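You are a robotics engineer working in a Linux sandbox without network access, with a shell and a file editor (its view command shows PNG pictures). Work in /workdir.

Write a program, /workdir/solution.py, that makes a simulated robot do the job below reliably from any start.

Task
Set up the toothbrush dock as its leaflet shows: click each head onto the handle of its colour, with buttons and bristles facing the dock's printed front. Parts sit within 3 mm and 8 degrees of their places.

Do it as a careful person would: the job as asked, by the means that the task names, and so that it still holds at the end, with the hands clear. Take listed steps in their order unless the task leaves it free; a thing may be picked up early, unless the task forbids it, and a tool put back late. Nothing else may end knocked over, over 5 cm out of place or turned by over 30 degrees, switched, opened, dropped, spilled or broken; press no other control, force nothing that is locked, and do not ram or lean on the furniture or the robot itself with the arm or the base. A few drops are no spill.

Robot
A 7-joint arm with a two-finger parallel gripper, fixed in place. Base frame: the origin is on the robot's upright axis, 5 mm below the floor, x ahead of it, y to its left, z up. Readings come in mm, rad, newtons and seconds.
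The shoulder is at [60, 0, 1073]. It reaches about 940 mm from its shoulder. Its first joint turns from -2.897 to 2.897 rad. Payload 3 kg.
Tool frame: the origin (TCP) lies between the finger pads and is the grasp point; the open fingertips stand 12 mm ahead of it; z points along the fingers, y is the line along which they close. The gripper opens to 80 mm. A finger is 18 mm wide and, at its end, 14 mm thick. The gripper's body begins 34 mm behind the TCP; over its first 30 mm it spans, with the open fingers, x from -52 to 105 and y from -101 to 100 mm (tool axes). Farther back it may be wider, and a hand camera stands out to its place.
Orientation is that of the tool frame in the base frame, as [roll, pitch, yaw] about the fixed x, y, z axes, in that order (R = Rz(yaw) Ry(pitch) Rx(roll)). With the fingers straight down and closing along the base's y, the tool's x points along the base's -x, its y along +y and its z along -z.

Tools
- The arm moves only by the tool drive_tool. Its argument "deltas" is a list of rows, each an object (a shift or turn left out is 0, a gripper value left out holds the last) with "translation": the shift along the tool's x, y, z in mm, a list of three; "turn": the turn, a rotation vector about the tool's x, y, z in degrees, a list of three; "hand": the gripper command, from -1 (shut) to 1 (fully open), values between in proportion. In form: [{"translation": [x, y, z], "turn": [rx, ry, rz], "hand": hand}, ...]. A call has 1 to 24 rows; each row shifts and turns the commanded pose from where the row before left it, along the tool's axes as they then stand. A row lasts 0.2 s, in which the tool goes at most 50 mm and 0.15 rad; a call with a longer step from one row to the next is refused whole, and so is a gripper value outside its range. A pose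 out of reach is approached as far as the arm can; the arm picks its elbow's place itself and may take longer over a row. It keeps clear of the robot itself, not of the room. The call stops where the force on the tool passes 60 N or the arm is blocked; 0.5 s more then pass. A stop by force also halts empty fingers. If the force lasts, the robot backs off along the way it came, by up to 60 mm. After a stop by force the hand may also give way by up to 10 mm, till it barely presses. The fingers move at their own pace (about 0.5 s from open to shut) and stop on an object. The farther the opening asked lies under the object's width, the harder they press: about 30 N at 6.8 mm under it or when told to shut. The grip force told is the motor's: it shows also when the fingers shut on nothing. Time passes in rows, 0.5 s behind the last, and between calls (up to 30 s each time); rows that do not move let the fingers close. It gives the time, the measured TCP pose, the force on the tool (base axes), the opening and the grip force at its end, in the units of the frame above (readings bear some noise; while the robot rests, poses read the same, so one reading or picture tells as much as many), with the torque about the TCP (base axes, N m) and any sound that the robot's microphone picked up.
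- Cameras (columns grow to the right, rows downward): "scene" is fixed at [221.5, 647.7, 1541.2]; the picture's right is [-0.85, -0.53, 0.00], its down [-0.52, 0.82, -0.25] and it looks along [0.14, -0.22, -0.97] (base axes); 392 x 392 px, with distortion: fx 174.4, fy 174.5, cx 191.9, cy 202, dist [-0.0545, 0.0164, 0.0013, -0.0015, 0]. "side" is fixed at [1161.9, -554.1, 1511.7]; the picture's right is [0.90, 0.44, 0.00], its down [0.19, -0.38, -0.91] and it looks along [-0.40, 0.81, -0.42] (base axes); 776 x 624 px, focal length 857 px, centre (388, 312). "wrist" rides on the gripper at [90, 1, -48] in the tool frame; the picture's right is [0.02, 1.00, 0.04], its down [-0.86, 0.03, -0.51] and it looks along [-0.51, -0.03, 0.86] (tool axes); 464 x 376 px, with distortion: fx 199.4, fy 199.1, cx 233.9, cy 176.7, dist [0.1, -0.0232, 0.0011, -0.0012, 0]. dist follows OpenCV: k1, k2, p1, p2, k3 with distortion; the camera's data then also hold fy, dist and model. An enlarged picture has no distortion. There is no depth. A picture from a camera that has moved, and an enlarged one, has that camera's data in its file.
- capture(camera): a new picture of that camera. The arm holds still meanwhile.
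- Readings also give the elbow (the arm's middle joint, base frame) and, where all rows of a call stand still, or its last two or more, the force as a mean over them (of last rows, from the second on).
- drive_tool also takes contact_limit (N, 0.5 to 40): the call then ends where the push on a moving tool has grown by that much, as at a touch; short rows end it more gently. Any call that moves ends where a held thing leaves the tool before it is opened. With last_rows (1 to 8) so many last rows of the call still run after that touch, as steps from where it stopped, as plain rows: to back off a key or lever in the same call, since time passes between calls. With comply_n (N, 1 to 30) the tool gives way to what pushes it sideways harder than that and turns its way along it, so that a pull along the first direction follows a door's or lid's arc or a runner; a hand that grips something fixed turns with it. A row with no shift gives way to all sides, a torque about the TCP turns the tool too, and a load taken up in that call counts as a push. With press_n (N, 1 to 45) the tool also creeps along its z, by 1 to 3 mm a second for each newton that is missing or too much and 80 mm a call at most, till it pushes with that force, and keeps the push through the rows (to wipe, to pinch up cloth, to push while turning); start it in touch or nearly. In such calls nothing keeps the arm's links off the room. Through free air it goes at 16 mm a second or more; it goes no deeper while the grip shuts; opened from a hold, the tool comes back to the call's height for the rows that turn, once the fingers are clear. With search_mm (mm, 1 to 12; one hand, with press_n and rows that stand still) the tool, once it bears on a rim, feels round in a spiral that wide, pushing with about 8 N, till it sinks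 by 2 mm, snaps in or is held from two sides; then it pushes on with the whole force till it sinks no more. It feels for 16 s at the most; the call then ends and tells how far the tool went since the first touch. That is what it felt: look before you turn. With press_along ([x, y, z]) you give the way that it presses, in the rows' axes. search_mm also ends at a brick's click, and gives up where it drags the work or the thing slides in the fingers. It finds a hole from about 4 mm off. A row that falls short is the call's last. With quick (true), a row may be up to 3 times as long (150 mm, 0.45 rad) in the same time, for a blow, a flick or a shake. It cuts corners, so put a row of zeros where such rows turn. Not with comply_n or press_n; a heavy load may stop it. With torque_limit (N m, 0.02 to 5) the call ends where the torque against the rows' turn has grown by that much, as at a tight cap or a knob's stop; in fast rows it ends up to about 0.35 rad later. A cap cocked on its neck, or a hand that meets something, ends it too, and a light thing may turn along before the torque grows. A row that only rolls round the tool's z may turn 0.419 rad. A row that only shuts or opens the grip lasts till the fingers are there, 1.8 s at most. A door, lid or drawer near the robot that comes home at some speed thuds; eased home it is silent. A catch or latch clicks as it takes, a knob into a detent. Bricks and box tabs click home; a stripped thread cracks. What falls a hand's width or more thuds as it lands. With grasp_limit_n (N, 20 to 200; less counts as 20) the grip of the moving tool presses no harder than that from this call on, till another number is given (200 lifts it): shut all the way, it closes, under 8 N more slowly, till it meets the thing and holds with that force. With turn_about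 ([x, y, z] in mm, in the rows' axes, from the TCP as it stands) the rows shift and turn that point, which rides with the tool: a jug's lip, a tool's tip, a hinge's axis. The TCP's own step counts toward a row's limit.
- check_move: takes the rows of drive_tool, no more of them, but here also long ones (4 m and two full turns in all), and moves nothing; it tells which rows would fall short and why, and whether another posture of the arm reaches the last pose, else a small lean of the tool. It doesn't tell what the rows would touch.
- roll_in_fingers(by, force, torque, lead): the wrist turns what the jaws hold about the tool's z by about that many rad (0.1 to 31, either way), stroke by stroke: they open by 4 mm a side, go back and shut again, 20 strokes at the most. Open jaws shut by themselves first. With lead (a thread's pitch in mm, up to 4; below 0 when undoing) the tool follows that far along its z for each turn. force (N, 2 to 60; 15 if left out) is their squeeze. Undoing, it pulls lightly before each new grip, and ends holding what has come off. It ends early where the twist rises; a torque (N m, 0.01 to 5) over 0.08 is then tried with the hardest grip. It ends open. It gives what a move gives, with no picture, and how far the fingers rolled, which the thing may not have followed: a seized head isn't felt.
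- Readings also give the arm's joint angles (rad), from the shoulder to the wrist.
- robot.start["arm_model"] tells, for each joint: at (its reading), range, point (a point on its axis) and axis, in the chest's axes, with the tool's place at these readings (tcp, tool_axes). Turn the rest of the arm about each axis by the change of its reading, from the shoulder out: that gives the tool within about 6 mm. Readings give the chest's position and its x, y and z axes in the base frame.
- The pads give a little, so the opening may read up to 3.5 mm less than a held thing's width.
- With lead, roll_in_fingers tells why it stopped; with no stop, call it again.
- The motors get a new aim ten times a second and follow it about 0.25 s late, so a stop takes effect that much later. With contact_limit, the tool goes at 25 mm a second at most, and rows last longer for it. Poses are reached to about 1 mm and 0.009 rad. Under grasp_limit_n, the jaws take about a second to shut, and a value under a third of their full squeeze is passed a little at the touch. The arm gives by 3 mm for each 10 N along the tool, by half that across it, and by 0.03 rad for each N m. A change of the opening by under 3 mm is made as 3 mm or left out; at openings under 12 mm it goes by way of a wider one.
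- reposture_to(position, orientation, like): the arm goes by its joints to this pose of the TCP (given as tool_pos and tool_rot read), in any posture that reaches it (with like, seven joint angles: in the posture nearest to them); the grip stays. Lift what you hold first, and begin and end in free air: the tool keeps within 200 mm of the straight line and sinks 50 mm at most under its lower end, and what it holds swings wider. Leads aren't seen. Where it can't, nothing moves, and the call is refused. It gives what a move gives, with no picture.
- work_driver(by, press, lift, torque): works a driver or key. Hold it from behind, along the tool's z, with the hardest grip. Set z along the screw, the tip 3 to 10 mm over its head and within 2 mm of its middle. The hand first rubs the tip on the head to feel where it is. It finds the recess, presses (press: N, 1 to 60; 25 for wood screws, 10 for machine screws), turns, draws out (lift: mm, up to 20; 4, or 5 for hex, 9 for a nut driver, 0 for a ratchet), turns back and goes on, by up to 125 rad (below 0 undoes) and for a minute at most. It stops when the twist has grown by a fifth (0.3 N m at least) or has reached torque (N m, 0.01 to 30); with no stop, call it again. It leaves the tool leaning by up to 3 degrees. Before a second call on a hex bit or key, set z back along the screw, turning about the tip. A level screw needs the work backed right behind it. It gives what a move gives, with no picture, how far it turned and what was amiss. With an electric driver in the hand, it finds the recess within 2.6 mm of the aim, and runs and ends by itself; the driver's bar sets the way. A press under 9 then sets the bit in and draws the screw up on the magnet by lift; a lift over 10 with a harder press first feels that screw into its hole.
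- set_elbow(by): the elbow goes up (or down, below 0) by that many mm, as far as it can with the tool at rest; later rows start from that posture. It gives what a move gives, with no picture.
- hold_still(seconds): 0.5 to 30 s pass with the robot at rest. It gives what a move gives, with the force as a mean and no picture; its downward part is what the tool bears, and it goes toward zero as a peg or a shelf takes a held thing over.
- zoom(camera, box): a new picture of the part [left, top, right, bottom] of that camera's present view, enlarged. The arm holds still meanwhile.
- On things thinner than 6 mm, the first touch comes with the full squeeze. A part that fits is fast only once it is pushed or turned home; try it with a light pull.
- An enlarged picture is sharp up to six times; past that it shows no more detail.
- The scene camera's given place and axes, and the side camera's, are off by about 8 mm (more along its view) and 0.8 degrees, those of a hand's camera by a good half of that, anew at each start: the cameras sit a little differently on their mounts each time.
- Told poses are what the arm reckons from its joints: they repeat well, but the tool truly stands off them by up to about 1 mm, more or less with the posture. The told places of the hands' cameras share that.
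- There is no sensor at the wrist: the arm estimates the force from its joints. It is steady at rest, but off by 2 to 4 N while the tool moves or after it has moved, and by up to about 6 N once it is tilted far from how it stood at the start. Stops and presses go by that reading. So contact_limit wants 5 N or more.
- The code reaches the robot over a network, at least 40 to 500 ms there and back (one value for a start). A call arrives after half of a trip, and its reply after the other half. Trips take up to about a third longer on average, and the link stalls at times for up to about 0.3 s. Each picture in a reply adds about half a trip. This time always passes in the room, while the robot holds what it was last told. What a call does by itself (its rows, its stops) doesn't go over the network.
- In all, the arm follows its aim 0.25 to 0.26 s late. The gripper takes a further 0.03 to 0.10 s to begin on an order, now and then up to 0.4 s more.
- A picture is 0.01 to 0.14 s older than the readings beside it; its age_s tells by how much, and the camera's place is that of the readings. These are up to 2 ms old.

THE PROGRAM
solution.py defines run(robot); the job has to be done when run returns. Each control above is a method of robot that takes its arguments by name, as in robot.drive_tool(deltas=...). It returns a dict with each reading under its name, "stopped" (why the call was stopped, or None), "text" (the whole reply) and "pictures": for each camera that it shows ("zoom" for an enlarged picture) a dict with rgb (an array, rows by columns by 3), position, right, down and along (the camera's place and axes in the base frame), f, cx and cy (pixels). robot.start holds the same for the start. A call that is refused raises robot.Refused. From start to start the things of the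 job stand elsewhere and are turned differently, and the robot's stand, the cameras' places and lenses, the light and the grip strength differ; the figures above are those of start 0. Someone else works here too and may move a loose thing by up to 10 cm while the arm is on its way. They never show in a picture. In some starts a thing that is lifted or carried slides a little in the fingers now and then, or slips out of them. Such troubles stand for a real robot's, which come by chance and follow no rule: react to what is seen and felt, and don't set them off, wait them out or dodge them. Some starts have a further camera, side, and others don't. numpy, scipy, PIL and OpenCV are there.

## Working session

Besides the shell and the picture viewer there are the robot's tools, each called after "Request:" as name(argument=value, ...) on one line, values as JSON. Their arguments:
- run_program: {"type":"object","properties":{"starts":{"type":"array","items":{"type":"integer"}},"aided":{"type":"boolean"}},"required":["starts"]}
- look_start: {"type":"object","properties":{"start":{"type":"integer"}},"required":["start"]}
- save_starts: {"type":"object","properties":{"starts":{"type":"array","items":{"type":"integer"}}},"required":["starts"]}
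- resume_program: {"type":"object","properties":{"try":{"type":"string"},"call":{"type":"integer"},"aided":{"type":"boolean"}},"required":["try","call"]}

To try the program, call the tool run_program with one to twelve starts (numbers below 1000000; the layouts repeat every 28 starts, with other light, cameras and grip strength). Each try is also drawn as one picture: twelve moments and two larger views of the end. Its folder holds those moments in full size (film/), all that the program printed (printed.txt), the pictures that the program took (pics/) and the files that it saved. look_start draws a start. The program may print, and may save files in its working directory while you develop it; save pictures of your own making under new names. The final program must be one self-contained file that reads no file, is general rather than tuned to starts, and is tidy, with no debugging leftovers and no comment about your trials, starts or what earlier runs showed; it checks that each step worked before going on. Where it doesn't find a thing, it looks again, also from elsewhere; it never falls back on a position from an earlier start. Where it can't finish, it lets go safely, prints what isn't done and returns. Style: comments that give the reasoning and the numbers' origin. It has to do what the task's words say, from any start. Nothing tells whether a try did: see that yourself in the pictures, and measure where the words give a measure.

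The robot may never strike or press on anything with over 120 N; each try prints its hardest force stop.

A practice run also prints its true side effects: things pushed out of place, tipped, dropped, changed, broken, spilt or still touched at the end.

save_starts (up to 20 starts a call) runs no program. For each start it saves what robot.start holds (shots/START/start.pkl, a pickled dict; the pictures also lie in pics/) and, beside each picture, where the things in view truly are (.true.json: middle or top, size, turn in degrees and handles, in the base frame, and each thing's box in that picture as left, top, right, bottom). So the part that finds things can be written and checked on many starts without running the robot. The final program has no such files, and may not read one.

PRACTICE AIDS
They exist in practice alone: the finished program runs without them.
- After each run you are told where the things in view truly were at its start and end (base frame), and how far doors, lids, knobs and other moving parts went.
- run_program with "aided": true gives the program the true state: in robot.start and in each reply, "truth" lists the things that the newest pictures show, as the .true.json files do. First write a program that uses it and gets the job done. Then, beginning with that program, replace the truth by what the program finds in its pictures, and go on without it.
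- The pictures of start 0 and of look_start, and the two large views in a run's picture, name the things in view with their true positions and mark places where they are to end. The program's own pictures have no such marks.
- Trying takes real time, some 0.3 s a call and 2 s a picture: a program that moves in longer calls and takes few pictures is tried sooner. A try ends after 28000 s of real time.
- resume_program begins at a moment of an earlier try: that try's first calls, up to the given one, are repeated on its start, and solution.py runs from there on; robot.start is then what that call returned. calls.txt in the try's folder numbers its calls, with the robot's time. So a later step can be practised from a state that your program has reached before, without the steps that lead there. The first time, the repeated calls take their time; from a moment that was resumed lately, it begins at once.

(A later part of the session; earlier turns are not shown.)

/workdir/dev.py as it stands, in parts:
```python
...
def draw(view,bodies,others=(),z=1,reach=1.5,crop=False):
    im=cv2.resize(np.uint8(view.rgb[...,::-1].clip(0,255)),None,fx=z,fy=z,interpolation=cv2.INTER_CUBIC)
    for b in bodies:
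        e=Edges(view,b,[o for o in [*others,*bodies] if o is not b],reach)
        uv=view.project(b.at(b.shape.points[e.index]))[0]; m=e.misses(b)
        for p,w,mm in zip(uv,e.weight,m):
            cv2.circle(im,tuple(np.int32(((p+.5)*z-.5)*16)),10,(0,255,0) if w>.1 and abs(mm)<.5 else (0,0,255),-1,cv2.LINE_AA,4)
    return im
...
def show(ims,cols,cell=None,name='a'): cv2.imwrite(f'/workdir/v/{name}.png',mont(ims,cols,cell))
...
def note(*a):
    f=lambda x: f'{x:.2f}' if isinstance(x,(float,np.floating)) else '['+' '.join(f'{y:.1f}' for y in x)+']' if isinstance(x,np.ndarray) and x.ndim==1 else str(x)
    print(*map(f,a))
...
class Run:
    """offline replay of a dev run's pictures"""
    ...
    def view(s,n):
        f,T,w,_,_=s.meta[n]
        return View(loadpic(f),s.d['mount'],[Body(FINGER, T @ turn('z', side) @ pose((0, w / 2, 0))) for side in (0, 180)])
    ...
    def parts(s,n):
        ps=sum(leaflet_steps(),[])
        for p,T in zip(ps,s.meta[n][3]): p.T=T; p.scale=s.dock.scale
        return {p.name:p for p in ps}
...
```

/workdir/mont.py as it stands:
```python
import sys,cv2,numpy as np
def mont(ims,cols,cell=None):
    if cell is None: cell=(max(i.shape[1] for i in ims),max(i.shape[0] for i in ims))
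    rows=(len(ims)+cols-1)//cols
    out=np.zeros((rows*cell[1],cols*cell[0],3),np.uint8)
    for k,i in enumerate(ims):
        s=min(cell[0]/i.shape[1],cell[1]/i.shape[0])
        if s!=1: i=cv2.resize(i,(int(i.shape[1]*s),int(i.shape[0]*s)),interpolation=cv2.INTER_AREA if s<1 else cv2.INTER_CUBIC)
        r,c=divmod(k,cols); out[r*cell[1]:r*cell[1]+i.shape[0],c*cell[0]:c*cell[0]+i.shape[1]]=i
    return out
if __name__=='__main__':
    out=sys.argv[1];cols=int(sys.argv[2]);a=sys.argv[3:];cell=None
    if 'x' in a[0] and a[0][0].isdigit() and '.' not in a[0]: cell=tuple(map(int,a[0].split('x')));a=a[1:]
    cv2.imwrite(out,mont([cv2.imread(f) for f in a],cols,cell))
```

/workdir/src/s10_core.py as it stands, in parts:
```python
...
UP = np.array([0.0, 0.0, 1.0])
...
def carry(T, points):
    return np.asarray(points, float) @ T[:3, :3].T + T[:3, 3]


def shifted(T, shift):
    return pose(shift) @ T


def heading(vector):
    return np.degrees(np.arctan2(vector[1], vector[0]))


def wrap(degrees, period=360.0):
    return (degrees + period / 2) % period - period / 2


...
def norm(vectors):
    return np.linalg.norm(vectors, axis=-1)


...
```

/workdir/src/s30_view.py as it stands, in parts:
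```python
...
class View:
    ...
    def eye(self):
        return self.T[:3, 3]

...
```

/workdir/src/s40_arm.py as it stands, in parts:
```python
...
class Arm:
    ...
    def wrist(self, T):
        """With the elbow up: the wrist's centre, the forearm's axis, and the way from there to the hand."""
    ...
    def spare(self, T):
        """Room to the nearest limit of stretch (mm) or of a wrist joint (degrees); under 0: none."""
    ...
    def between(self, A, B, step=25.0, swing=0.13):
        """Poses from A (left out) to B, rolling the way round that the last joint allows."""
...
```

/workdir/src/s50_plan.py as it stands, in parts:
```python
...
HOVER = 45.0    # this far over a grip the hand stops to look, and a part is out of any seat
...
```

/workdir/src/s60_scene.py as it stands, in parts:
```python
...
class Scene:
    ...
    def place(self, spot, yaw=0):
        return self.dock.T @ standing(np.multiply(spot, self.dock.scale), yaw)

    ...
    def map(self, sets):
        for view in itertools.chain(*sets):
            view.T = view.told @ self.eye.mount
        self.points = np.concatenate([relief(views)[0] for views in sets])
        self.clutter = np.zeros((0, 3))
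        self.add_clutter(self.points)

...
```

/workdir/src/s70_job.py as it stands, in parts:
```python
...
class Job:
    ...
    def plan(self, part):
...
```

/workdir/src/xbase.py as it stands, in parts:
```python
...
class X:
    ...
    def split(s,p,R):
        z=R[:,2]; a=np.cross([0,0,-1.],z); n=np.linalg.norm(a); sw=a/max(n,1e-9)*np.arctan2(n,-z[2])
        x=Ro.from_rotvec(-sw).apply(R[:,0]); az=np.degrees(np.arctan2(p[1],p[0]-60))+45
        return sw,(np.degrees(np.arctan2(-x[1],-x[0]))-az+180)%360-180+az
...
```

```bash
cd /workdir && cat > lg.py <<'E'
import sys,glob,re
# lg.py RUN [from] [to] : compact log
f=glob.glob(f'/workdir/runs/{sys.argv[1]}')[0]; a=int(sys.argv[2]) if len(sys.argv)>2 else 0; b=int(sys.argv[3]) if len(sys.argv)>3 else 10**9
push=[]
for l in open(f+'/log.txt'):
    w=l.split()
    if not w or not w[0].isdigit() or not a<=int(w[0])<=b: continue
    if w[1]=='push': push.append((w[0],float(w[3]),float(w[4]),' '.join(w[5:]))); continue
    if push: print(push[0][0],'  push',' '.join(f'{p[1]:.1f}/{p[2]:.0f}' for p in push if p[2]>3 or p is push[-1]),push[-1][3]); push=[]
    print(l.rstrip()[:200].replace(' 0.0',' 0').replace('-0.0','0'))
E
python3 lg.py 011_start0 150 430
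```

```text
151 inspect right yellow head 2 1.23 0.56 0.56 err 0.4 0.4 -0.2 yaw 1 tilt 0/0
151 inspect left yellow head 2 1.25 0.29 0.42 err 0.2 0.3 0.1 yaw 2 tilt 0/0
151 plan cover 9 6.70 [90.0 10.0 0 0 73.3] [76.0 24.0 20.0]
155  see [-0.7 0.1 1.4 0 0 -0.4] 0.91 err -0.1 0.2 -0.2 yaw -0 tilt 0/0
158  see [0 -0.1 0.1 0 0 0.1] 0.87 err -0.1 0.1 0 yaw 0 tilt 0/0
161  shut 56.60 56.85 23.50
165  held [-1.2 3.2 0 2.7 0.6 0.3] 0.91 err -0.1 1.0 -0.5 yaw 0 tilt 3/0 56.60 24.20
167  held [0.8 -2.4 -0.3 -1.6 -0.4 -0.1] 0.78 err 0.1 -0.1 -0.8 yaw 1 tilt 2/3 56.60 23.90
168  dock [-0.1 0 0.2 0 0 0] 0.90
173   push -1.1/3 -1.1/7 -1.2/12 -1.2/16 -1.3/20 [1.0 -0.2]
187 inspect cover 2 0.77 1.05 0.70 err -0.4 0.9 -0.9 yaw 0 tilt 1/0
187 plan toothpaste tube 36 3.16 [-180.0 10.0 0 0 89.1] [128.0 -22.0 20.0]
191  see [-0.3 -0.1 1.0 0 0 0.4] 0.71 err 0.1 -0.2 0.2 yaw 1 tilt 0/0
194  see [0.3 0 0.6 0 0 -0.2] 0.78 err 0.4 0 0.7 yaw 0 tilt 0/0
197  shut 10.30 12.38 17.70
202  held [-0.5 -2.9 0.1 -2.0 0.3 0.3] 0.64 err 0.6 0.9 0.9 yaw -0 tilt 2/1 10.30 18.60
204  held [0.3 0.6 -0.2 0.4 -0.1 -0.2] 0.62 err 0.1 1.2 0.8 yaw 0 tilt 0/1 10.30 17.80
205  dock [-0.3 -0.1 0 0 0 0] 0.80
210   push 0.6/3 0.6/8 [0.8 -0.1]
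218 plan floss box 24 15.78 [0.0 -10.0 0 0 35.7] [-112.0 0 20.0]
222  see [0.6 -0.2 0.7 0 0 0.2] 0.92 err 1.1 0.5 -0.2 yaw 1 tilt 0/0
225  see [-0.1 0.1 0.4 0 0 -0.3] 0.92 err 1.0 0.5 0.1 yaw 0 tilt 0/0
228  shut 15.80 15.85 30.60
231  held [0.2 0.6 -0.1 0.8 -0.2 -0.1] 0.90 err -0.1 0.4 0.7 yaw -1 tilt 1/0 15.80 29.70
233  held [0.7 0 0.3 -0.2 -1.1 0] 0.90 err -0.4 0.9 -0.1 yaw -0 tilt 1/0 15.80 29.80
234  dock [-0.3 -0.1 0.1 0 0 0.1] 0.88
239   push 0.2/5 0.2/10 [0.5 0.3]
243 plan floss box 44 10.41 [-180.0 -50.0 -12.9 0 35.7] [62.0 -33.0 20.0]
247  see [-0.9 0.5 0 0 0 0.3] 0.90 err 0.1 -0.4 0.2 yaw 0 tilt 0/0
250  see [-0.4 0 0.2 0 0 0] 0.90 err 0.2 -0.8 0.4 yaw 0 tilt 0/0
253  shut 15.80 15.85 30.50
258  held [-0.1 -1.8 -0.1 -1.6 -0.1 -1.8] 0.87 err -0.5 0.4 0.3 yaw -1 tilt 1/1 15.80 29.90
260  held [0 0.8 -0.1 1.5 0.6 1.5] 0.87 err -0.7 0.2 0.3 yaw 1 tilt 2/2 15.80 30.30
261  dock [-0.6 -0.2 0 0 0 0] 0.68
266   push -0.3/4 -0.3/10 [0.6 -0.2]
273 plan cup 50 2.30 [0.0 0 0 0 63.4] [-112.0 0 20.0]
277  see [-0.1 -0.3 1.9 0 0 -0.1] 0.75 err 0.5 1.0 0.3 yaw -6 tilt 0/0
280  see [-0.5 0 0.5 0 0 0.4] 0.80 err 0.1 0.7 0.8 yaw -5 tilt 0/0
283  shut 55.20 56.06 17.60
286  held [-0.1 -1.2 0.2 -1.3 -0.2 0] 0.90 err 0.2 0.5 0.8 yaw -5 tilt 1/0 55.20 17.20
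288  held [-0.8 -0.1 -0.2 0.3 0.4 0] 0.85 err 0.2 0.6 1.1 yaw -5 tilt 1/1 55.20 18.30
289  dock [0.0 0 0 0 0 0] 0.83
294   push 0.8/3 0.8/7 [-0.0 0.3]
304 inspect toothpaste tube 2 0.89 0.75 0.97 err 0.7 0.1 0.7 yaw 1 tilt 0/0
304 inspect floss box 2 0.89 0.66 0.18 err 0 0.7 -0.2 yaw -0 tilt 0/0
304 inspect cup 2 0.80 0.32 0.51 err -0.3 0.5 -0.2 yaw -6 tilt 0/0
304 plan teal handle 94 3.65 [15.0 10.0 0 0 110.9] [-45.0 10.0 20.0]
308  see [0.1 0.2 0.3 0 0 1.4] 0.85 err 0.3 1.6 0.9 yaw -2 tilt 0/0
311  see [0.1 0.2 0 0 0 0.1] 0.80 err 0.1 1.7 0.9 yaw -2 tilt 0/0
314  shut 23.00 26.25 29.40
318  held [6.0 -2.9 0.2 -2.0 -3.3 -0.7] 0.66 err 1.9 0.3 4.3 yaw 0 tilt 4/3 22.10 30.00
320  held [-1.9 -0.8 0.1 -0.6 1.0 -0.2] 0.70 err 1.6 -0.1 3.9 yaw -1 tilt 1/4 22.10 29.70
321  dock [-0.3 -0.2 0 0 0 0] 0.63
326   push 25.1/8 25.1/13 [0.9 -0.4]
330  held [-8.6 -2.3 0.3 -1.2 4.6 0.1] 0.71 err -1.8 0.1 4.0 yaw -0 tilt 5/3 22.10 30.10
331  dock [-0.2 -0.2 0 0 0 0] 0.73
336   push 25.1/8 25.0/13 [-1.4 0.4]
340  held [2.3 0.2 -0.1 0.2 -1.1 -0.2] 0.70 err -1.4 0.4 4.2 yaw -1 tilt 1/2 22.10 30.20
341  dock [-0.2 -0.2 0 0 0 0] 0.68
346   push 3.7/5 3.7/10 3.5/15 [-0.1 0.2]
357  held [0 -0.1 -0.1 -0.1 0.1 -0.2] 0.74 err -1.0 0 3.3 yaw -0 tilt 0/0 22.10 30.00
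358  dock [0.0 -0.1 0 0 0 0] 0.71
363   push 4.0/3 4.0/8 4.0/13 4.0/17 [0.3 -0.1]
375  held [-2.6 -1.0 -0.1 -0.6 1.4 -0.1] 0.70 err -0.7 0.2 3.9 yaw -0 tilt 2/1 22.10 29.70
376  dock [-0.4 0 0 0 0 0] 0.67
381   push 3.7/3 3.6/8 3.6/12 3.6/17 [0.9 -0.3]
393  held [-0.9 -0.2 -0.1 -0.2 0.5 -0.1] 0.72 err -0.3 0 3.8 yaw -1 tilt 0/1 22.10 30.30
394  dock [0.1 0 0 0 0 0] 0.70
399   push 25.0/8 24.9/13 [-0.4 0.5]
403  held [1.0 -0.3 -0.1 -0.1 -0.4 -0.2] 0.78 err -1.1 0.4 3.5 yaw -1 tilt 0/1 22.10 29.80
404  dock [-0.2 -0.2 0 0 0 0] 0.68
409   push 3.6/4 3.6/9 3.6/14 3.7/19 [1.0 -0.6]
421  held [-1.0 -1.3 -0.1 -0.7 0.6 -0.1] 0.75 err -0.7 0.6 3.7 yaw -1 tilt 1/1 22.10 30.20
422  dock [-0.2 -0.1 0 0 0 0] 0.69
```

```bash
cd /workdir && cat > ov.py <<'E'
exec(open('/workdir/dev.py').read())
# ov.py RUN part n n n ... : overlay with the pose the program held at the NEXT picture (in the hand) or at this one
r=Run(sys.argv[1]); ims=[]
for n in map(int,sys.argv[3:]):
    P=r.parts(n); p=P[sys.argv[2]]
    ims.append(draw(r.view(n),[p],[r.dock]+[q for q in P.values() if q.T is not None]) if p.T is not None else draw(r.view(n),[]))
show(ims,min(len(ims),3))
E
python3 ov.py 011_start0 'teal handle' 308 311 318 320 321 357
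```

```text
(no output)
```

View /workdir/v/a.png

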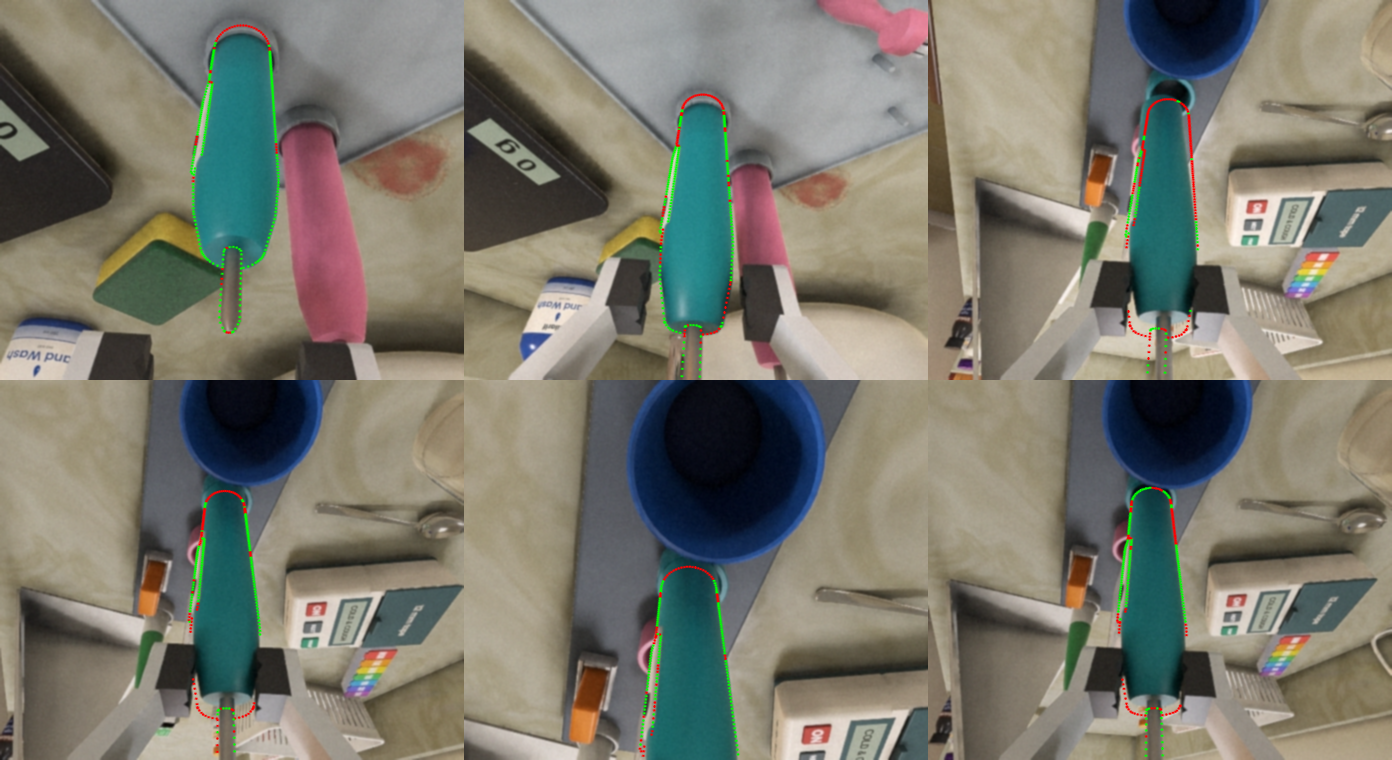

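```bash
cd /workdir && for s in 1 2 3; do echo == $s; python3 lg.py 011_start$s 53 | grep -v ' see \| dock \| shut ' | cut -c1-130; grep -A30 Traceback runs/011_start$s/log.txt | grep 'line .* in' | tail -7 | head -4| tr '\n' ' '; done
```

```text
== 1
57 found teal handle 5 1.04 err 0.7 -0.4 -0.4 yaw -1 tilt 0/0
57 found pink handle 5 1.09 err 0 -0.4 -0.4 yaw 2 tilt 0/0
57 found toothpaste tube 5 0.77 err -0.4 0 0.3 yaw -0 tilt 0/0
57 found cup 5 0.84 err 0 -0.4 -1.8 yaw 3 tilt 0/0
57 found right yellow head 5 1.12 err 0.2 0.3 -0.8 yaw -2 tilt 0/0
57 found left yellow head 5 1.19 err -0.2 0.2 -0.7 yaw 3 tilt 0/0
57 found teal head 5 1.30 err -0.6 -0.1 -1.1 yaw 2 tilt 0/0
57 found pink head 5 1.38 err -0.1 0 -0.9 yaw 0 tilt 0/0
57 found floss box 5 0.93 err -0.1 0.1 -1.0 yaw -0 tilt 0/0
57 found cover 5 0.85 err 0.5 -1.0 -2.1 yaw 1 tilt 0/0
57 plan right yellow head 72 2.29 [0.0 0 0 -2.9 58.8] [88.0 24.0 28.0]
70  held [0.9 -3.2 0.1 -2.6 -0.6 0] 0.91 err 0.2 -0.1 -0.7 yaw 0 tilt 3/3 11.60 42.20
72  held [0.1 -0.4 0.2 -0.1 0.1 0.1] 0.91 err -0.2 0.4 -0.6 yaw 0 tilt 0/1 11.60 41.80
78   push 0.1/5 0.1/11 0.1/16 [0.4 0.1]
89 plan left yellow head 19 9.50 [90.0 0 0 0 58.8] [-20.0 -33.0 20.0]
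103  held [-0.4 0 0.1 0 0.5 0] 0.93 err -0.8 -0.1 -0.4 yaw 1 tilt 0/0 11.60 42.10
105  held [-0.2 0 0.1 -0.1 0.3 0] 0.95 err -0.3 0.4 -0.7 yaw 1 tilt 0/0 11.60 42.40
111   push -0.1/7 -0.2/12 [0.7 0.7]
115 plan left yellow head 95 3.49 [0.0 0 0 -2.9 58.8] [64.0 24.0 28.0]
128  held [-7.6 -1.8 0.7 -1.8 7.7 -0.2] 0.82 err -3.3 0.6 -0.5 yaw 2 tilt 8/2 11.90 41.80
130  held [2.7 -0.2 -0.1 -0.2 -2.6 -0.1] 0.87 err -1.8 0.6 -1.1 yaw 2 tilt 3/7 11.90 42.20
136   push 18.3/6 18.3/11 [0.5 -0.3]
140  held [3.0 -0.8 0 -0.5 -2.9 -0.1] 0.92 err -0.7 -0.1 -0.2 yaw 2 tilt 3/5 11.90 42.10
146   push -0.1/7 -0.1/13 [0.2 0.2]
160 inspect right yellow head 2 1.09 0.38 0.64 err -0.5 0 -0.8 yaw 1 tilt 0/0
160 inspect left yellow head 2 1.10 0.19 1.48 err -0.5 -0.8 -0.7 yaw 0 tilt 1/0
160 plan cover 24 4.48 [0.0 -20.0 0 0 73.8] [76.0 24.0 20.0]
174  held [-0.3 0.4 0.1 0.5 -0.1 -0.2] 0.83 err -0.6 0.2 -0.9 yaw -1 tilt 1/0 33.60 25.10
176  held [0.3 -1.2 0.2 -1.2 -0.3 0.2] 0.85 err -1.3 0.2 -0.3 yaw -0 tilt 1/0 33.60 25.20
182   push 0.1/8 -0.1/14 -0.2/20 [0.1 1.1]
194 inspect cover 2 0.79 0.78 0.91 err -0.8 -0.7 0.1 yaw 1 tilt 1/0
194 plan toothpaste tube 45 3.05 [-180.0 10.0 0 0 89.7] [128.0 -22.0 20.0]
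208  held [-0.3 -0.8 -0.2 -0.3 0.3 -0.1] 0.61 err 0.7 0.1 -0.7 yaw -0 tilt 0/1 10.40 20.10
210  held [-0.2 -0.1 0 0 0 0] 0.55 err 0.3 0.5 0.1 yaw -0 tilt 0/1 10.40 21.20
216   push 0.3/3 0.3/10 [0.4 0.6]
224 plan floss box 27 9.70 [-180.0 -40.0 -13.0 0 35.9] [62.0 -33.0 20.0]
227 Traceback (most recent call last):
227 end 371.46 33.32 56
  File "solution.py", line 1149, in advance   File "solution.py", line 1156, in take   File "solution.py", line 707, in follow   File "solution.py", line 700, in drive == 2
55 found teal handle 5 1.22 err -0.5 0.5 0.3 yaw 4 tilt 0/0
55 found pink handle 5 1.14 err -0.2 0.3 0.4 yaw 2 tilt 0/0
55 found toothpaste tube 5 0.80 err 0.6 0.5 0.4 yaw 1 tilt 0/0
55 found cup 5 0.80 err 0.5 0.9 -1.7 yaw -1 tilt 0/0
55 found right yellow head 5 1.51 err 0.1 0.4 0.3 yaw 2 tilt 0/0
55 found left yellow head 5 1.48 err -0.1 0.8 0 yaw 1 tilt 0/0
55 found teal head 5 1.39 err 0 1.0 0 yaw -1 tilt 0/0
55 found pink head 5 1.49 err 0.2 0.8 0 yaw 5 tilt 0/0
55 found floss box 5 0.88 err -0.2 0.2 0.1 yaw 1 tilt 0/0
55 found cover 5 0.83 err -0.1 0.8 -1.1 yaw 1 tilt 0/0
55 plan right yellow head 21 7.91 [-90.0 0 0 0 57.5] [-20.0 -33.0 20.0]
69  held [-0.1 0.5 -0.2 0.5 0.2 0] 0.89 err -0.6 0.5 0.6 yaw -0 tilt 0/0 11.00 56.00
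71  held [0.1 0.3 0 0.3 -0.1 0] 0.89 err 0.3 0.2 0.4 yaw -0 tilt 0/1 11.00 56.00
77   push 0.2/6 0.2/11 [0.9 0.6]
81 plan right yellow head 94 2.22 [0.0 0 0 -2.8 57.5] [88.0 24.0 28.0]
94  held [0.1 -1.0 -0.1 -1.5 -0.1 0] 0.91 err 0.4 0.6 0.2 yaw 1 tilt 2/2 11.40 56.10
96  held [0.3 -0.5 0 -0.2 -0.2 0.1] 0.91 err 0.1 0.6 0.9 yaw 1 tilt 0/0 11.40 56.10
102   push 0.3/7 0.3/12 0.3/17 [0.5 0.2]
113 plan left yellow head 54 3.44 [0.0 0 0 -2.8 57.5] [64.0 24.0 28.0]
127  held [0.4 -1.0 0 -1.6 -0.4 0] 0.83 err 0.2 0.6 -0.6 yaw 0 tilt 1/2 11.40 55.60
129  held [0.0 -0.4 0.1 -0.4 0 0] 0.91 err 0.9 -0.2 0.1 yaw -0 tilt 0/1 11.40 56.10
135   push -0.1/6 -0.1/11 -0.1/16 [0.7 0.1]
150 inspect right yellow head 2 1.31 0.29 1.66 err 0.1 1.0 -0.3 yaw 2 tilt 0/0
150 inspect left yellow head 2 1.30 0.53 1.80 err 0.1 0.5 -0.3 yaw 2 tilt 1/0
150 plan cover 6 6.82 [90.0 0 0 0 72.1] [76.0 24.0 20.0]
164  held [-0.8 -1.1 -0.1 -1.3 0.5 -0.1] 0.88 err -0.5 1.5 0.4 yaw 1 tilt 1/0 55.90 22.10
166  held [0.3 0.4 0.2 -0.1 -0.2 -0.3] 0.90 err 0.8 0.9 -0.1 yaw 0 tilt 0/1 55.90 21.90
172   push 0.1/3 -0.0/7 -0.2/11 -0.3/16 -0.4/19 [1.6 1.2]
185 inspect cover 2 0.87 1.16 0.90 err -0.4 0.8 0 yaw -0 tilt 1/0
185 plan toothpaste tube 42 3.54 [0.0 20.0 0 0 87.7] [128.0 -22.0 20.0]
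199  held [0.2 1.1 0 0.8 -0.1 0.4] 0.74 err 1.0 0.5 0.3 yaw 0 tilt 0/1 10.60 17.90
201  held [0.5 0.1 -0.1 0 -0.4 0] 0.72 err 0.1 0.7 0.3 yaw -0 tilt 0/1 10.60 18.60
207   push 0.5/9 [0.3 0.6]
215 plan floss box 20 12.37 [90.0 -50.0 0 0 36.0] [62.0 -33.0 20.0]
218 Traceback (most recent call last):
218 end 322.21 33.11 54
  File "solution.py", line 1149, in advance   File "solution.py", line 1156, in take   File "solution.py", line 707, in follow   File "solution.py", line 700, in drive == 3
58 found teal handle 5 1.26 err -0.2 0.6 0.1 yaw -2 tilt 0/0
58 found pink handle 5 1.27 err -0.1 0.9 0 yaw 0 tilt 0/0
58 found toothpaste tube 5 0.86 err -0.9 0.6 -0.2 yaw -0 tilt 0/0
58 found cup 5 0.80 err 0.2 0.8 -1.4 yaw -18 tilt 0/0
58 found right yellow head 5 1.33 err -0.4 1.2 0.2 yaw -4 tilt 0/0
58 found left yellow head 5 1.34 err -0.6 1.3 -0.1 yaw 1 tilt 0/0
58 found teal head 5 1.39 err -0.7 0.1 0.1 yaw 1 tilt 0/0
58 found pink head 5 1.37 err -0.2 0.6 0.2 yaw 0 tilt 0/0
58 found floss box 5 0.95 err -0.7 1.1 -0.2 yaw 0 tilt 0/0
58 found cover 5 0.74 err -1.1 0.6 -0.8 yaw 0 tilt 0/0
58 plan right yellow head 21 10.04 [-90.0 -10.0 0 0 58.8] [-20.0 -33.0 20.0]
72  held [-0.6 -0.4 0 -0.6 0.7 0.1] 0.87 err 0 0.7 0.1 yaw -1 tilt 1/1 11.70 20.90
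74  held [0.1 0.8 0.1 0.9 0.2 0.1] 0.87 err -0.8 1.0 0.7 yaw -1 tilt 1/1 11.70 21.30
80   push 0.4/6 0.4/11 [1.0 0.1]
84 plan right yellow head 99 2.26 [0.0 0 0 -2.9 58.8] [88.0 24.0 28.0]
97  held [0.2 -1.3 -0.2 -1.6 -0.3 0] 0.92 err 0.2 0.2 0.1 yaw 2 tilt 2/2 12.20 21.30
99  held [-0.2 0.3 -0.1 0.2 0.1 0] 0.92 err -0.4 0.6 -0.4 yaw 2 tilt 0/1 12.20 21.70
105   push 0.1/7 0.1/13 [0.3 0.3]
115 plan left yellow head 31 6.11 [-180.0 -10.0 0 -2.9 58.8] [64.0 24.0 28.0]
129  held [0.6 -0.6 0.2 -0.9 -0.7 -0.1] 0.91 err -0.5 0.7 -0.3 yaw -1 tilt 1/2 12.20 21.50
131  held [-0.5 0 0.2 0 0.4 0] 0.89 err -0.6 1.6 -0.4 yaw -1 tilt 0/1 12.20 20.90
137   push -0.0/7 -0.0/12 -0.0/17 [0.2 0.2]
153 inspect right yellow head 2 1.25 0.50 0.53 err -0.5 0.9 -0.2 yaw 2 tilt 0/0
153 inspect left yellow head 2 1.24 0.58 0.35 err 0.3 1.2 -0.2 yaw -1 tilt 0/0
153 plan cover 16 5.31 [0.0 -20.0 14.9 0 73.7] [76.0 24.0 20.0]
167  held [-0.2 0.1 0.1 0.3 0 -0.1] 0.87 err -0.7 -0.7 -0.6 yaw -0 tilt 0/0 33.50 21.50
169  held [-0.3 -0.1 0.2 0 -0.1 0.1] 0.85 err 0 -0.6 0 yaw -0 tilt 0/0 33.50 21.30
175   push 0.2/8 0.1/13 0.1/18 [0.5 0.0]
188 inspect cover 2 0.80 1.21 0.70 err -0.8 0.9 -0.9 yaw 0 tilt 1/0
188 plan toothpaste tube 27 4.56 [-180.0 20.0 0 0 89.7] [128.0 -22.0 20.0]
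203  held [-1.6 -1.5 -0.1 -1.0 1.0 0.4] 0.68 err -0.2 0.7 0.9 yaw 1 tilt 1/1 10.70 21.10
205  held [-0.4 2.7 -0.3 1.8 0.4 -0.7] 0.65 err -0.7 0.1 0.9 yaw 0 tilt 2/2 10.70 21.00
211   push 0.3/7 [-0.1 0.9]
219 plan floss box 7 17.16 [0.0 0 13.0 0 35.9] [-112.0 0 20.0]
232  held [-1.3 -0.2 0.7 0.2 2.9 0.1] 0.91 err -0.5 1.3 0.8 yaw 1 tilt 3/0 15.50 20.30
234  held [0.9 -0.4 -0.1 -0.4 -1.2 -0.1] 0.91 err 0 1.2 0.5 yaw -0 tilt 1/2 15.50 21.00
240   push 0.4/6 -0.2/11 [1.1 1.1]
244 plan floss box 60 8.92 [-90.0 -40.0 0 0 36.9] [62.0 -33.0 20.0]
259  held [0.1 -0.1 -0.1 -0.2 0 0] 0.89 err 0 0.9 0 yaw 0 tilt 1/0 37.90 20.70
261  held [-0.1 0.1 -0.1 0.1 0 0] 0.89 err -0.3 0.2 -0.1 yaw 0 tilt 0/0 37.90 21.10
267   push 0.4/4 0.3/11 [0.6 0.4]
274 plan cup 60 2.44 [0.0 0 0 0 63.8] [-112.0 0 20.0]
275 Traceback (most recent call last):
275 end 470.32 44.85 65
  File "solution.py", line 1149, in advance   File "solution.py", line 1156, in take   File "solution.py", line 707, in follow   File "solution.py", line 700, in drive 
```

```bash
cd /workdir && cat >> dev.py <<'E'
def gripinfo(g): return np.r_[wrap(heading(g.T[:3,1])-90),np.degrees(np.arctan2(-g.T[2,0],-g.T[2,2])),carry(g.T,[0,0,3])]
def job_at(r,n):
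    class R: start=r.d['start']
    j=Job(R); j.scene.dock=r.dock; j.scene.clutter=r.d['clutter']; j.eye.mount=r.d['mount']
    for p,T in zip(j.parts,r.meta[n][3]): p.T=T; p.scale=r.dock.scale
    j.arm.aim=r.T(n); j.P={p.name:p for p in j.parts}; return j
E
python3 - <<'E'
exec(open('dev.py').read())
for name,n,prev,nxt in (('011_start1',211,'toothpaste tube','floss box'),('011_start2',202,'toothpaste tube','floss box'),('011_start3',262,'floss box','cup')):
    r=Run(name); j=job_at(r,n); p=j.P[prev]; p.T=j.scene.place(p.seat); q=j.P[nxt]
    _,g,pl=j.plan(q); A=shifted(j.arm.aim,UP*28); B=shifted(q.T@g.T,UP*HOVER)
    def info(T):
        c,f,a=j.arm.wrist(T); return np.r_[T[:3,3],norm(c-j.arm.shoulder),np.degrees(np.arccos(f@T[:3,2])),np.degrees(np.arctan2(a @ T[:3, 1], -a @ T[:3, 0])),j.arm.spare(T)]
    note('A',info(A)); note('B',info(B),j.arm.roll_range)
    for T in j.arm.between(A,B,20,.1)[::2]: note(info(T))
E
```

```text
plan floss box 27 9.70 [-180.0 -40.0 -13.0 0.0 35.9] [62.0 -33.0 20.0]
A [593.2 372.5 972.6 550.7 46.7 56.0 31.7]
B [255.2 521.2 900.2 439.7 25.9 54.3 10.9] [-209.0 119.0]
[587.7 374.9 971.4 547.3 46.1 50.8 31.1]
[576.8 379.7 969.1 540.5 45.1 40.5 30.1]
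[565.9 384.5 966.8 533.7 44.0 30.2 29.0]
[555.0 389.3 964.4 527.0 43.0 19.8 28.0]
[544.1 394.1 962.1 520.4 41.9 9.3 26.9]
[533.2 398.9 959.8 513.9 40.8 -1.2 25.8]
[522.3 403.7 957.4 507.5 39.8 -11.9 24.8]
[511.4 408.5 955.1 501.2 38.7 -22.6 23.7]
[500.5 413.3 952.8 495.0 37.7 -33.3 22.7]
[489.6 418.1 950.4 489.0 36.7 -44.2 21.7]
[478.7 422.9 948.1 483.2 35.6 -55.1 20.6]
[467.8 427.7 945.8 477.6 34.7 -66.2 19.7]
[456.9 432.5 943.4 472.2 33.7 -77.4 18.7]
[446.0 437.2 941.1 467.0 32.7 -88.7 17.7]
[435.1 442.0 938.8 462.1 31.8 -100.1 16.8]
[424.2 446.8 936.4 457.6 30.9 -111.6 15.9]
[413.3 451.6 934.1 453.4 30.1 -123.3 15.1]
[402.4 456.4 931.7 449.6 29.3 -135.1 14.3]
[391.5 461.2 929.4 446.2 28.6 -147.0 13.6]
[380.6 466.0 927.1 443.2 27.9 -159.2 12.9]
[369.7 470.8 924.7 440.8 27.3 -171.5 12.3]
[358.8 475.6 922.4 438.8 26.8 176.1 11.8]
[347.9 480.4 920.1 437.3 26.4 163.5 2.5]
[337.0 485.2 917.7 436.4 26.0 150.8 -10.2]
[326.1 490.0 915.4 435.9 25.7 137.9 -23.1]
[315.2 494.8 913.1 435.8 25.5 125.0 -16.0]
[304.2 499.6 910.7 436.1 25.4 112.0 -3.0]
[293.3 504.4 908.4 436.7 25.4 99.1 9.9]
[282.4 509.2 906.1 437.4 25.4 86.2 10.4]
[271.5 514.0 903.7 438.3 25.6 73.3 10.6]
[260.6 518.8 901.4 439.2 25.8 60.6 10.8]
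plan floss box 20 12.37 [90.0 -50.0 0.0 0.0 36.0] [62.0 -33.0 20.0]
A [724.6 203.6 983.0 584.1 48.1 73.8 33.1]
B [454.6 463.0 912.6 476.2 28.1 45.0 13.1] [-209.0 119.0]
[720.4 207.6 981.9 580.7 47.4 68.9 32.4]
[712.1 215.6 979.8 574.0 45.9 59.0 30.9]
[703.8 223.6 977.6 567.3 44.4 49.1 29.4]
[695.5 231.5 975.4 560.5 42.9 39.0 27.9]
[687.2 239.5 973.3 553.8 41.4 28.9 26.4]
[678.9 247.5 971.1 547.2 39.8 18.6 24.8]
[670.6 255.5 968.9 540.5 38.3 8.2 23.3]
[662.3 263.5 966.8 534.0 36.8 -2.3 21.8]
[654.0 271.4 964.6 527.5 35.4 -12.9 20.4]
[645.7 279.4 962.4 521.2 33.9 -23.8 18.9]
[637.4 287.4 960.3 515.1 32.4 -34.7 17.4]
[629.1 295.4 958.1 509.1 31.1 -45.9 16.1]
[620.8 303.4 955.9 503.4 29.7 -57.3 14.7]
[612.4 311.3 953.8 498.0 28.4 -68.9 13.4]
[604.1 319.3 951.6 493.0 27.2 -80.8 12.2]
[595.8 327.3 949.4 488.5 26.1 -92.9 11.1]
[587.5 335.3 947.3 484.5 25.1 -105.3 10.1]
[579.2 343.3 945.1 481.0 24.2 -118.0 9.2]
[570.9 351.2 942.9 478.3 23.5 -131.0 8.5]
[562.6 359.2 940.8 476.3 22.9 -144.3 7.9]
[554.3 367.2 938.6 475.0 22.4 -157.9 7.4]
[546.0 375.2 936.4 474.5 22.2 -171.7 7.2]
[537.7 383.2 934.3 474.6 22.0 174.3 7.0]
[529.4 391.1 932.1 475.2 22.1 160.3 -0.7]
[521.1 399.1 929.9 476.0 22.2 146.5 -14.5]
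[512.7 407.1 927.8 476.9 22.5 132.8 -23.8]
[504.4 415.1 925.6 477.6 22.9 119.4 -10.4]
[496.1 423.1 923.4 478.1 23.5 106.2 2.8]
[487.8 431.0 921.3 478.3 24.1 93.5 9.1]
[479.5 439.0 919.1 478.1 24.9 81.0 9.9]
[471.2 447.0 916.9 477.6 25.8 68.8 10.8]
[462.9 455.0 914.8 477.0 26.9 56.8 11.9]
[454.6 463.0 912.6 476.2 28.1 45.0 13.1]
plan cup 60 2.44 [0.0 0.0 0.0 0.0 63.8] [-112.0 0.0 20.0]
A [669.0 138.9 919.0 494.8 21.5 64.3 6.5]
B [548.2 431.8 930.5 567.5 50.4 10.5 35.4] [-209.0 119.0]
[666.1 145.9 919.3 494.2 20.6 70.7 5.6]
[660.4 159.8 919.8 492.8 19.1 83.9 4.1]
[654.6 173.8 920.4 490.8 17.8 98.0 2.8]
[648.9 187.7 920.9 487.9 16.7 113.4 -4.4]
[643.1 201.7 921.5 483.6 15.9 130.3 -21.3]
[637.4 215.6 922.0 478.3 15.4 148.8 -12.2]
[631.6 229.5 922.6 473.0 15.2 168.3 0.2]
[625.9 243.5 923.1 469.1 15.5 -172.1 0.5]
[620.1 257.4 923.6 467.8 16.3 -153.3 1.3]
[614.3 271.4 924.2 469.0 17.7 -135.8 2.7]
[608.6 285.3 924.7 472.4 19.5 -119.6 4.5]
[602.8 299.3 925.3 477.4 21.6 -104.5 6.6]
[597.1 313.2 925.8 483.7 24.1 -90.3 9.1]
[591.3 327.2 926.4 491.0 26.7 -76.9 11.7]
[585.6 341.1 926.9 499.2 29.6 -64.1 14.6]
[579.8 355.1 927.5 508.1 32.5 -51.8 17.5]
[574.1 369.0 928.0 517.7 35.6 -39.9 20.6]
[568.3 383.0 928.6 527.9 38.8 -28.3 23.8]
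[562.6 396.9 929.1 538.6 42.0 -16.9 27.0]
[556.8 410.8 929.7 549.8 45.3 -5.8 30.3]
[551.1 424.8 930.2 561.5 48.7 5.1 33.7]
```

```bash
cd /workdir && python3 - <<'E'
exec(open('dev.py').read())
ims=[]
for name,ns in (('011_start1',(198,201,210)),('011_start3',(192,205)),('011_start0',(204,))):
  r=Run(name)
  for n in ns:
    n=min(r.ns,key=lambda m:abs(m-n)); P=r.parts(n); p=P['toothpaste tube']
    ims.append(draw(r.view(n),[p],[r.dock]+[q for q in P.values() if q.T is not None]))
show(ims,3)
E
```

```text
(no output)
```

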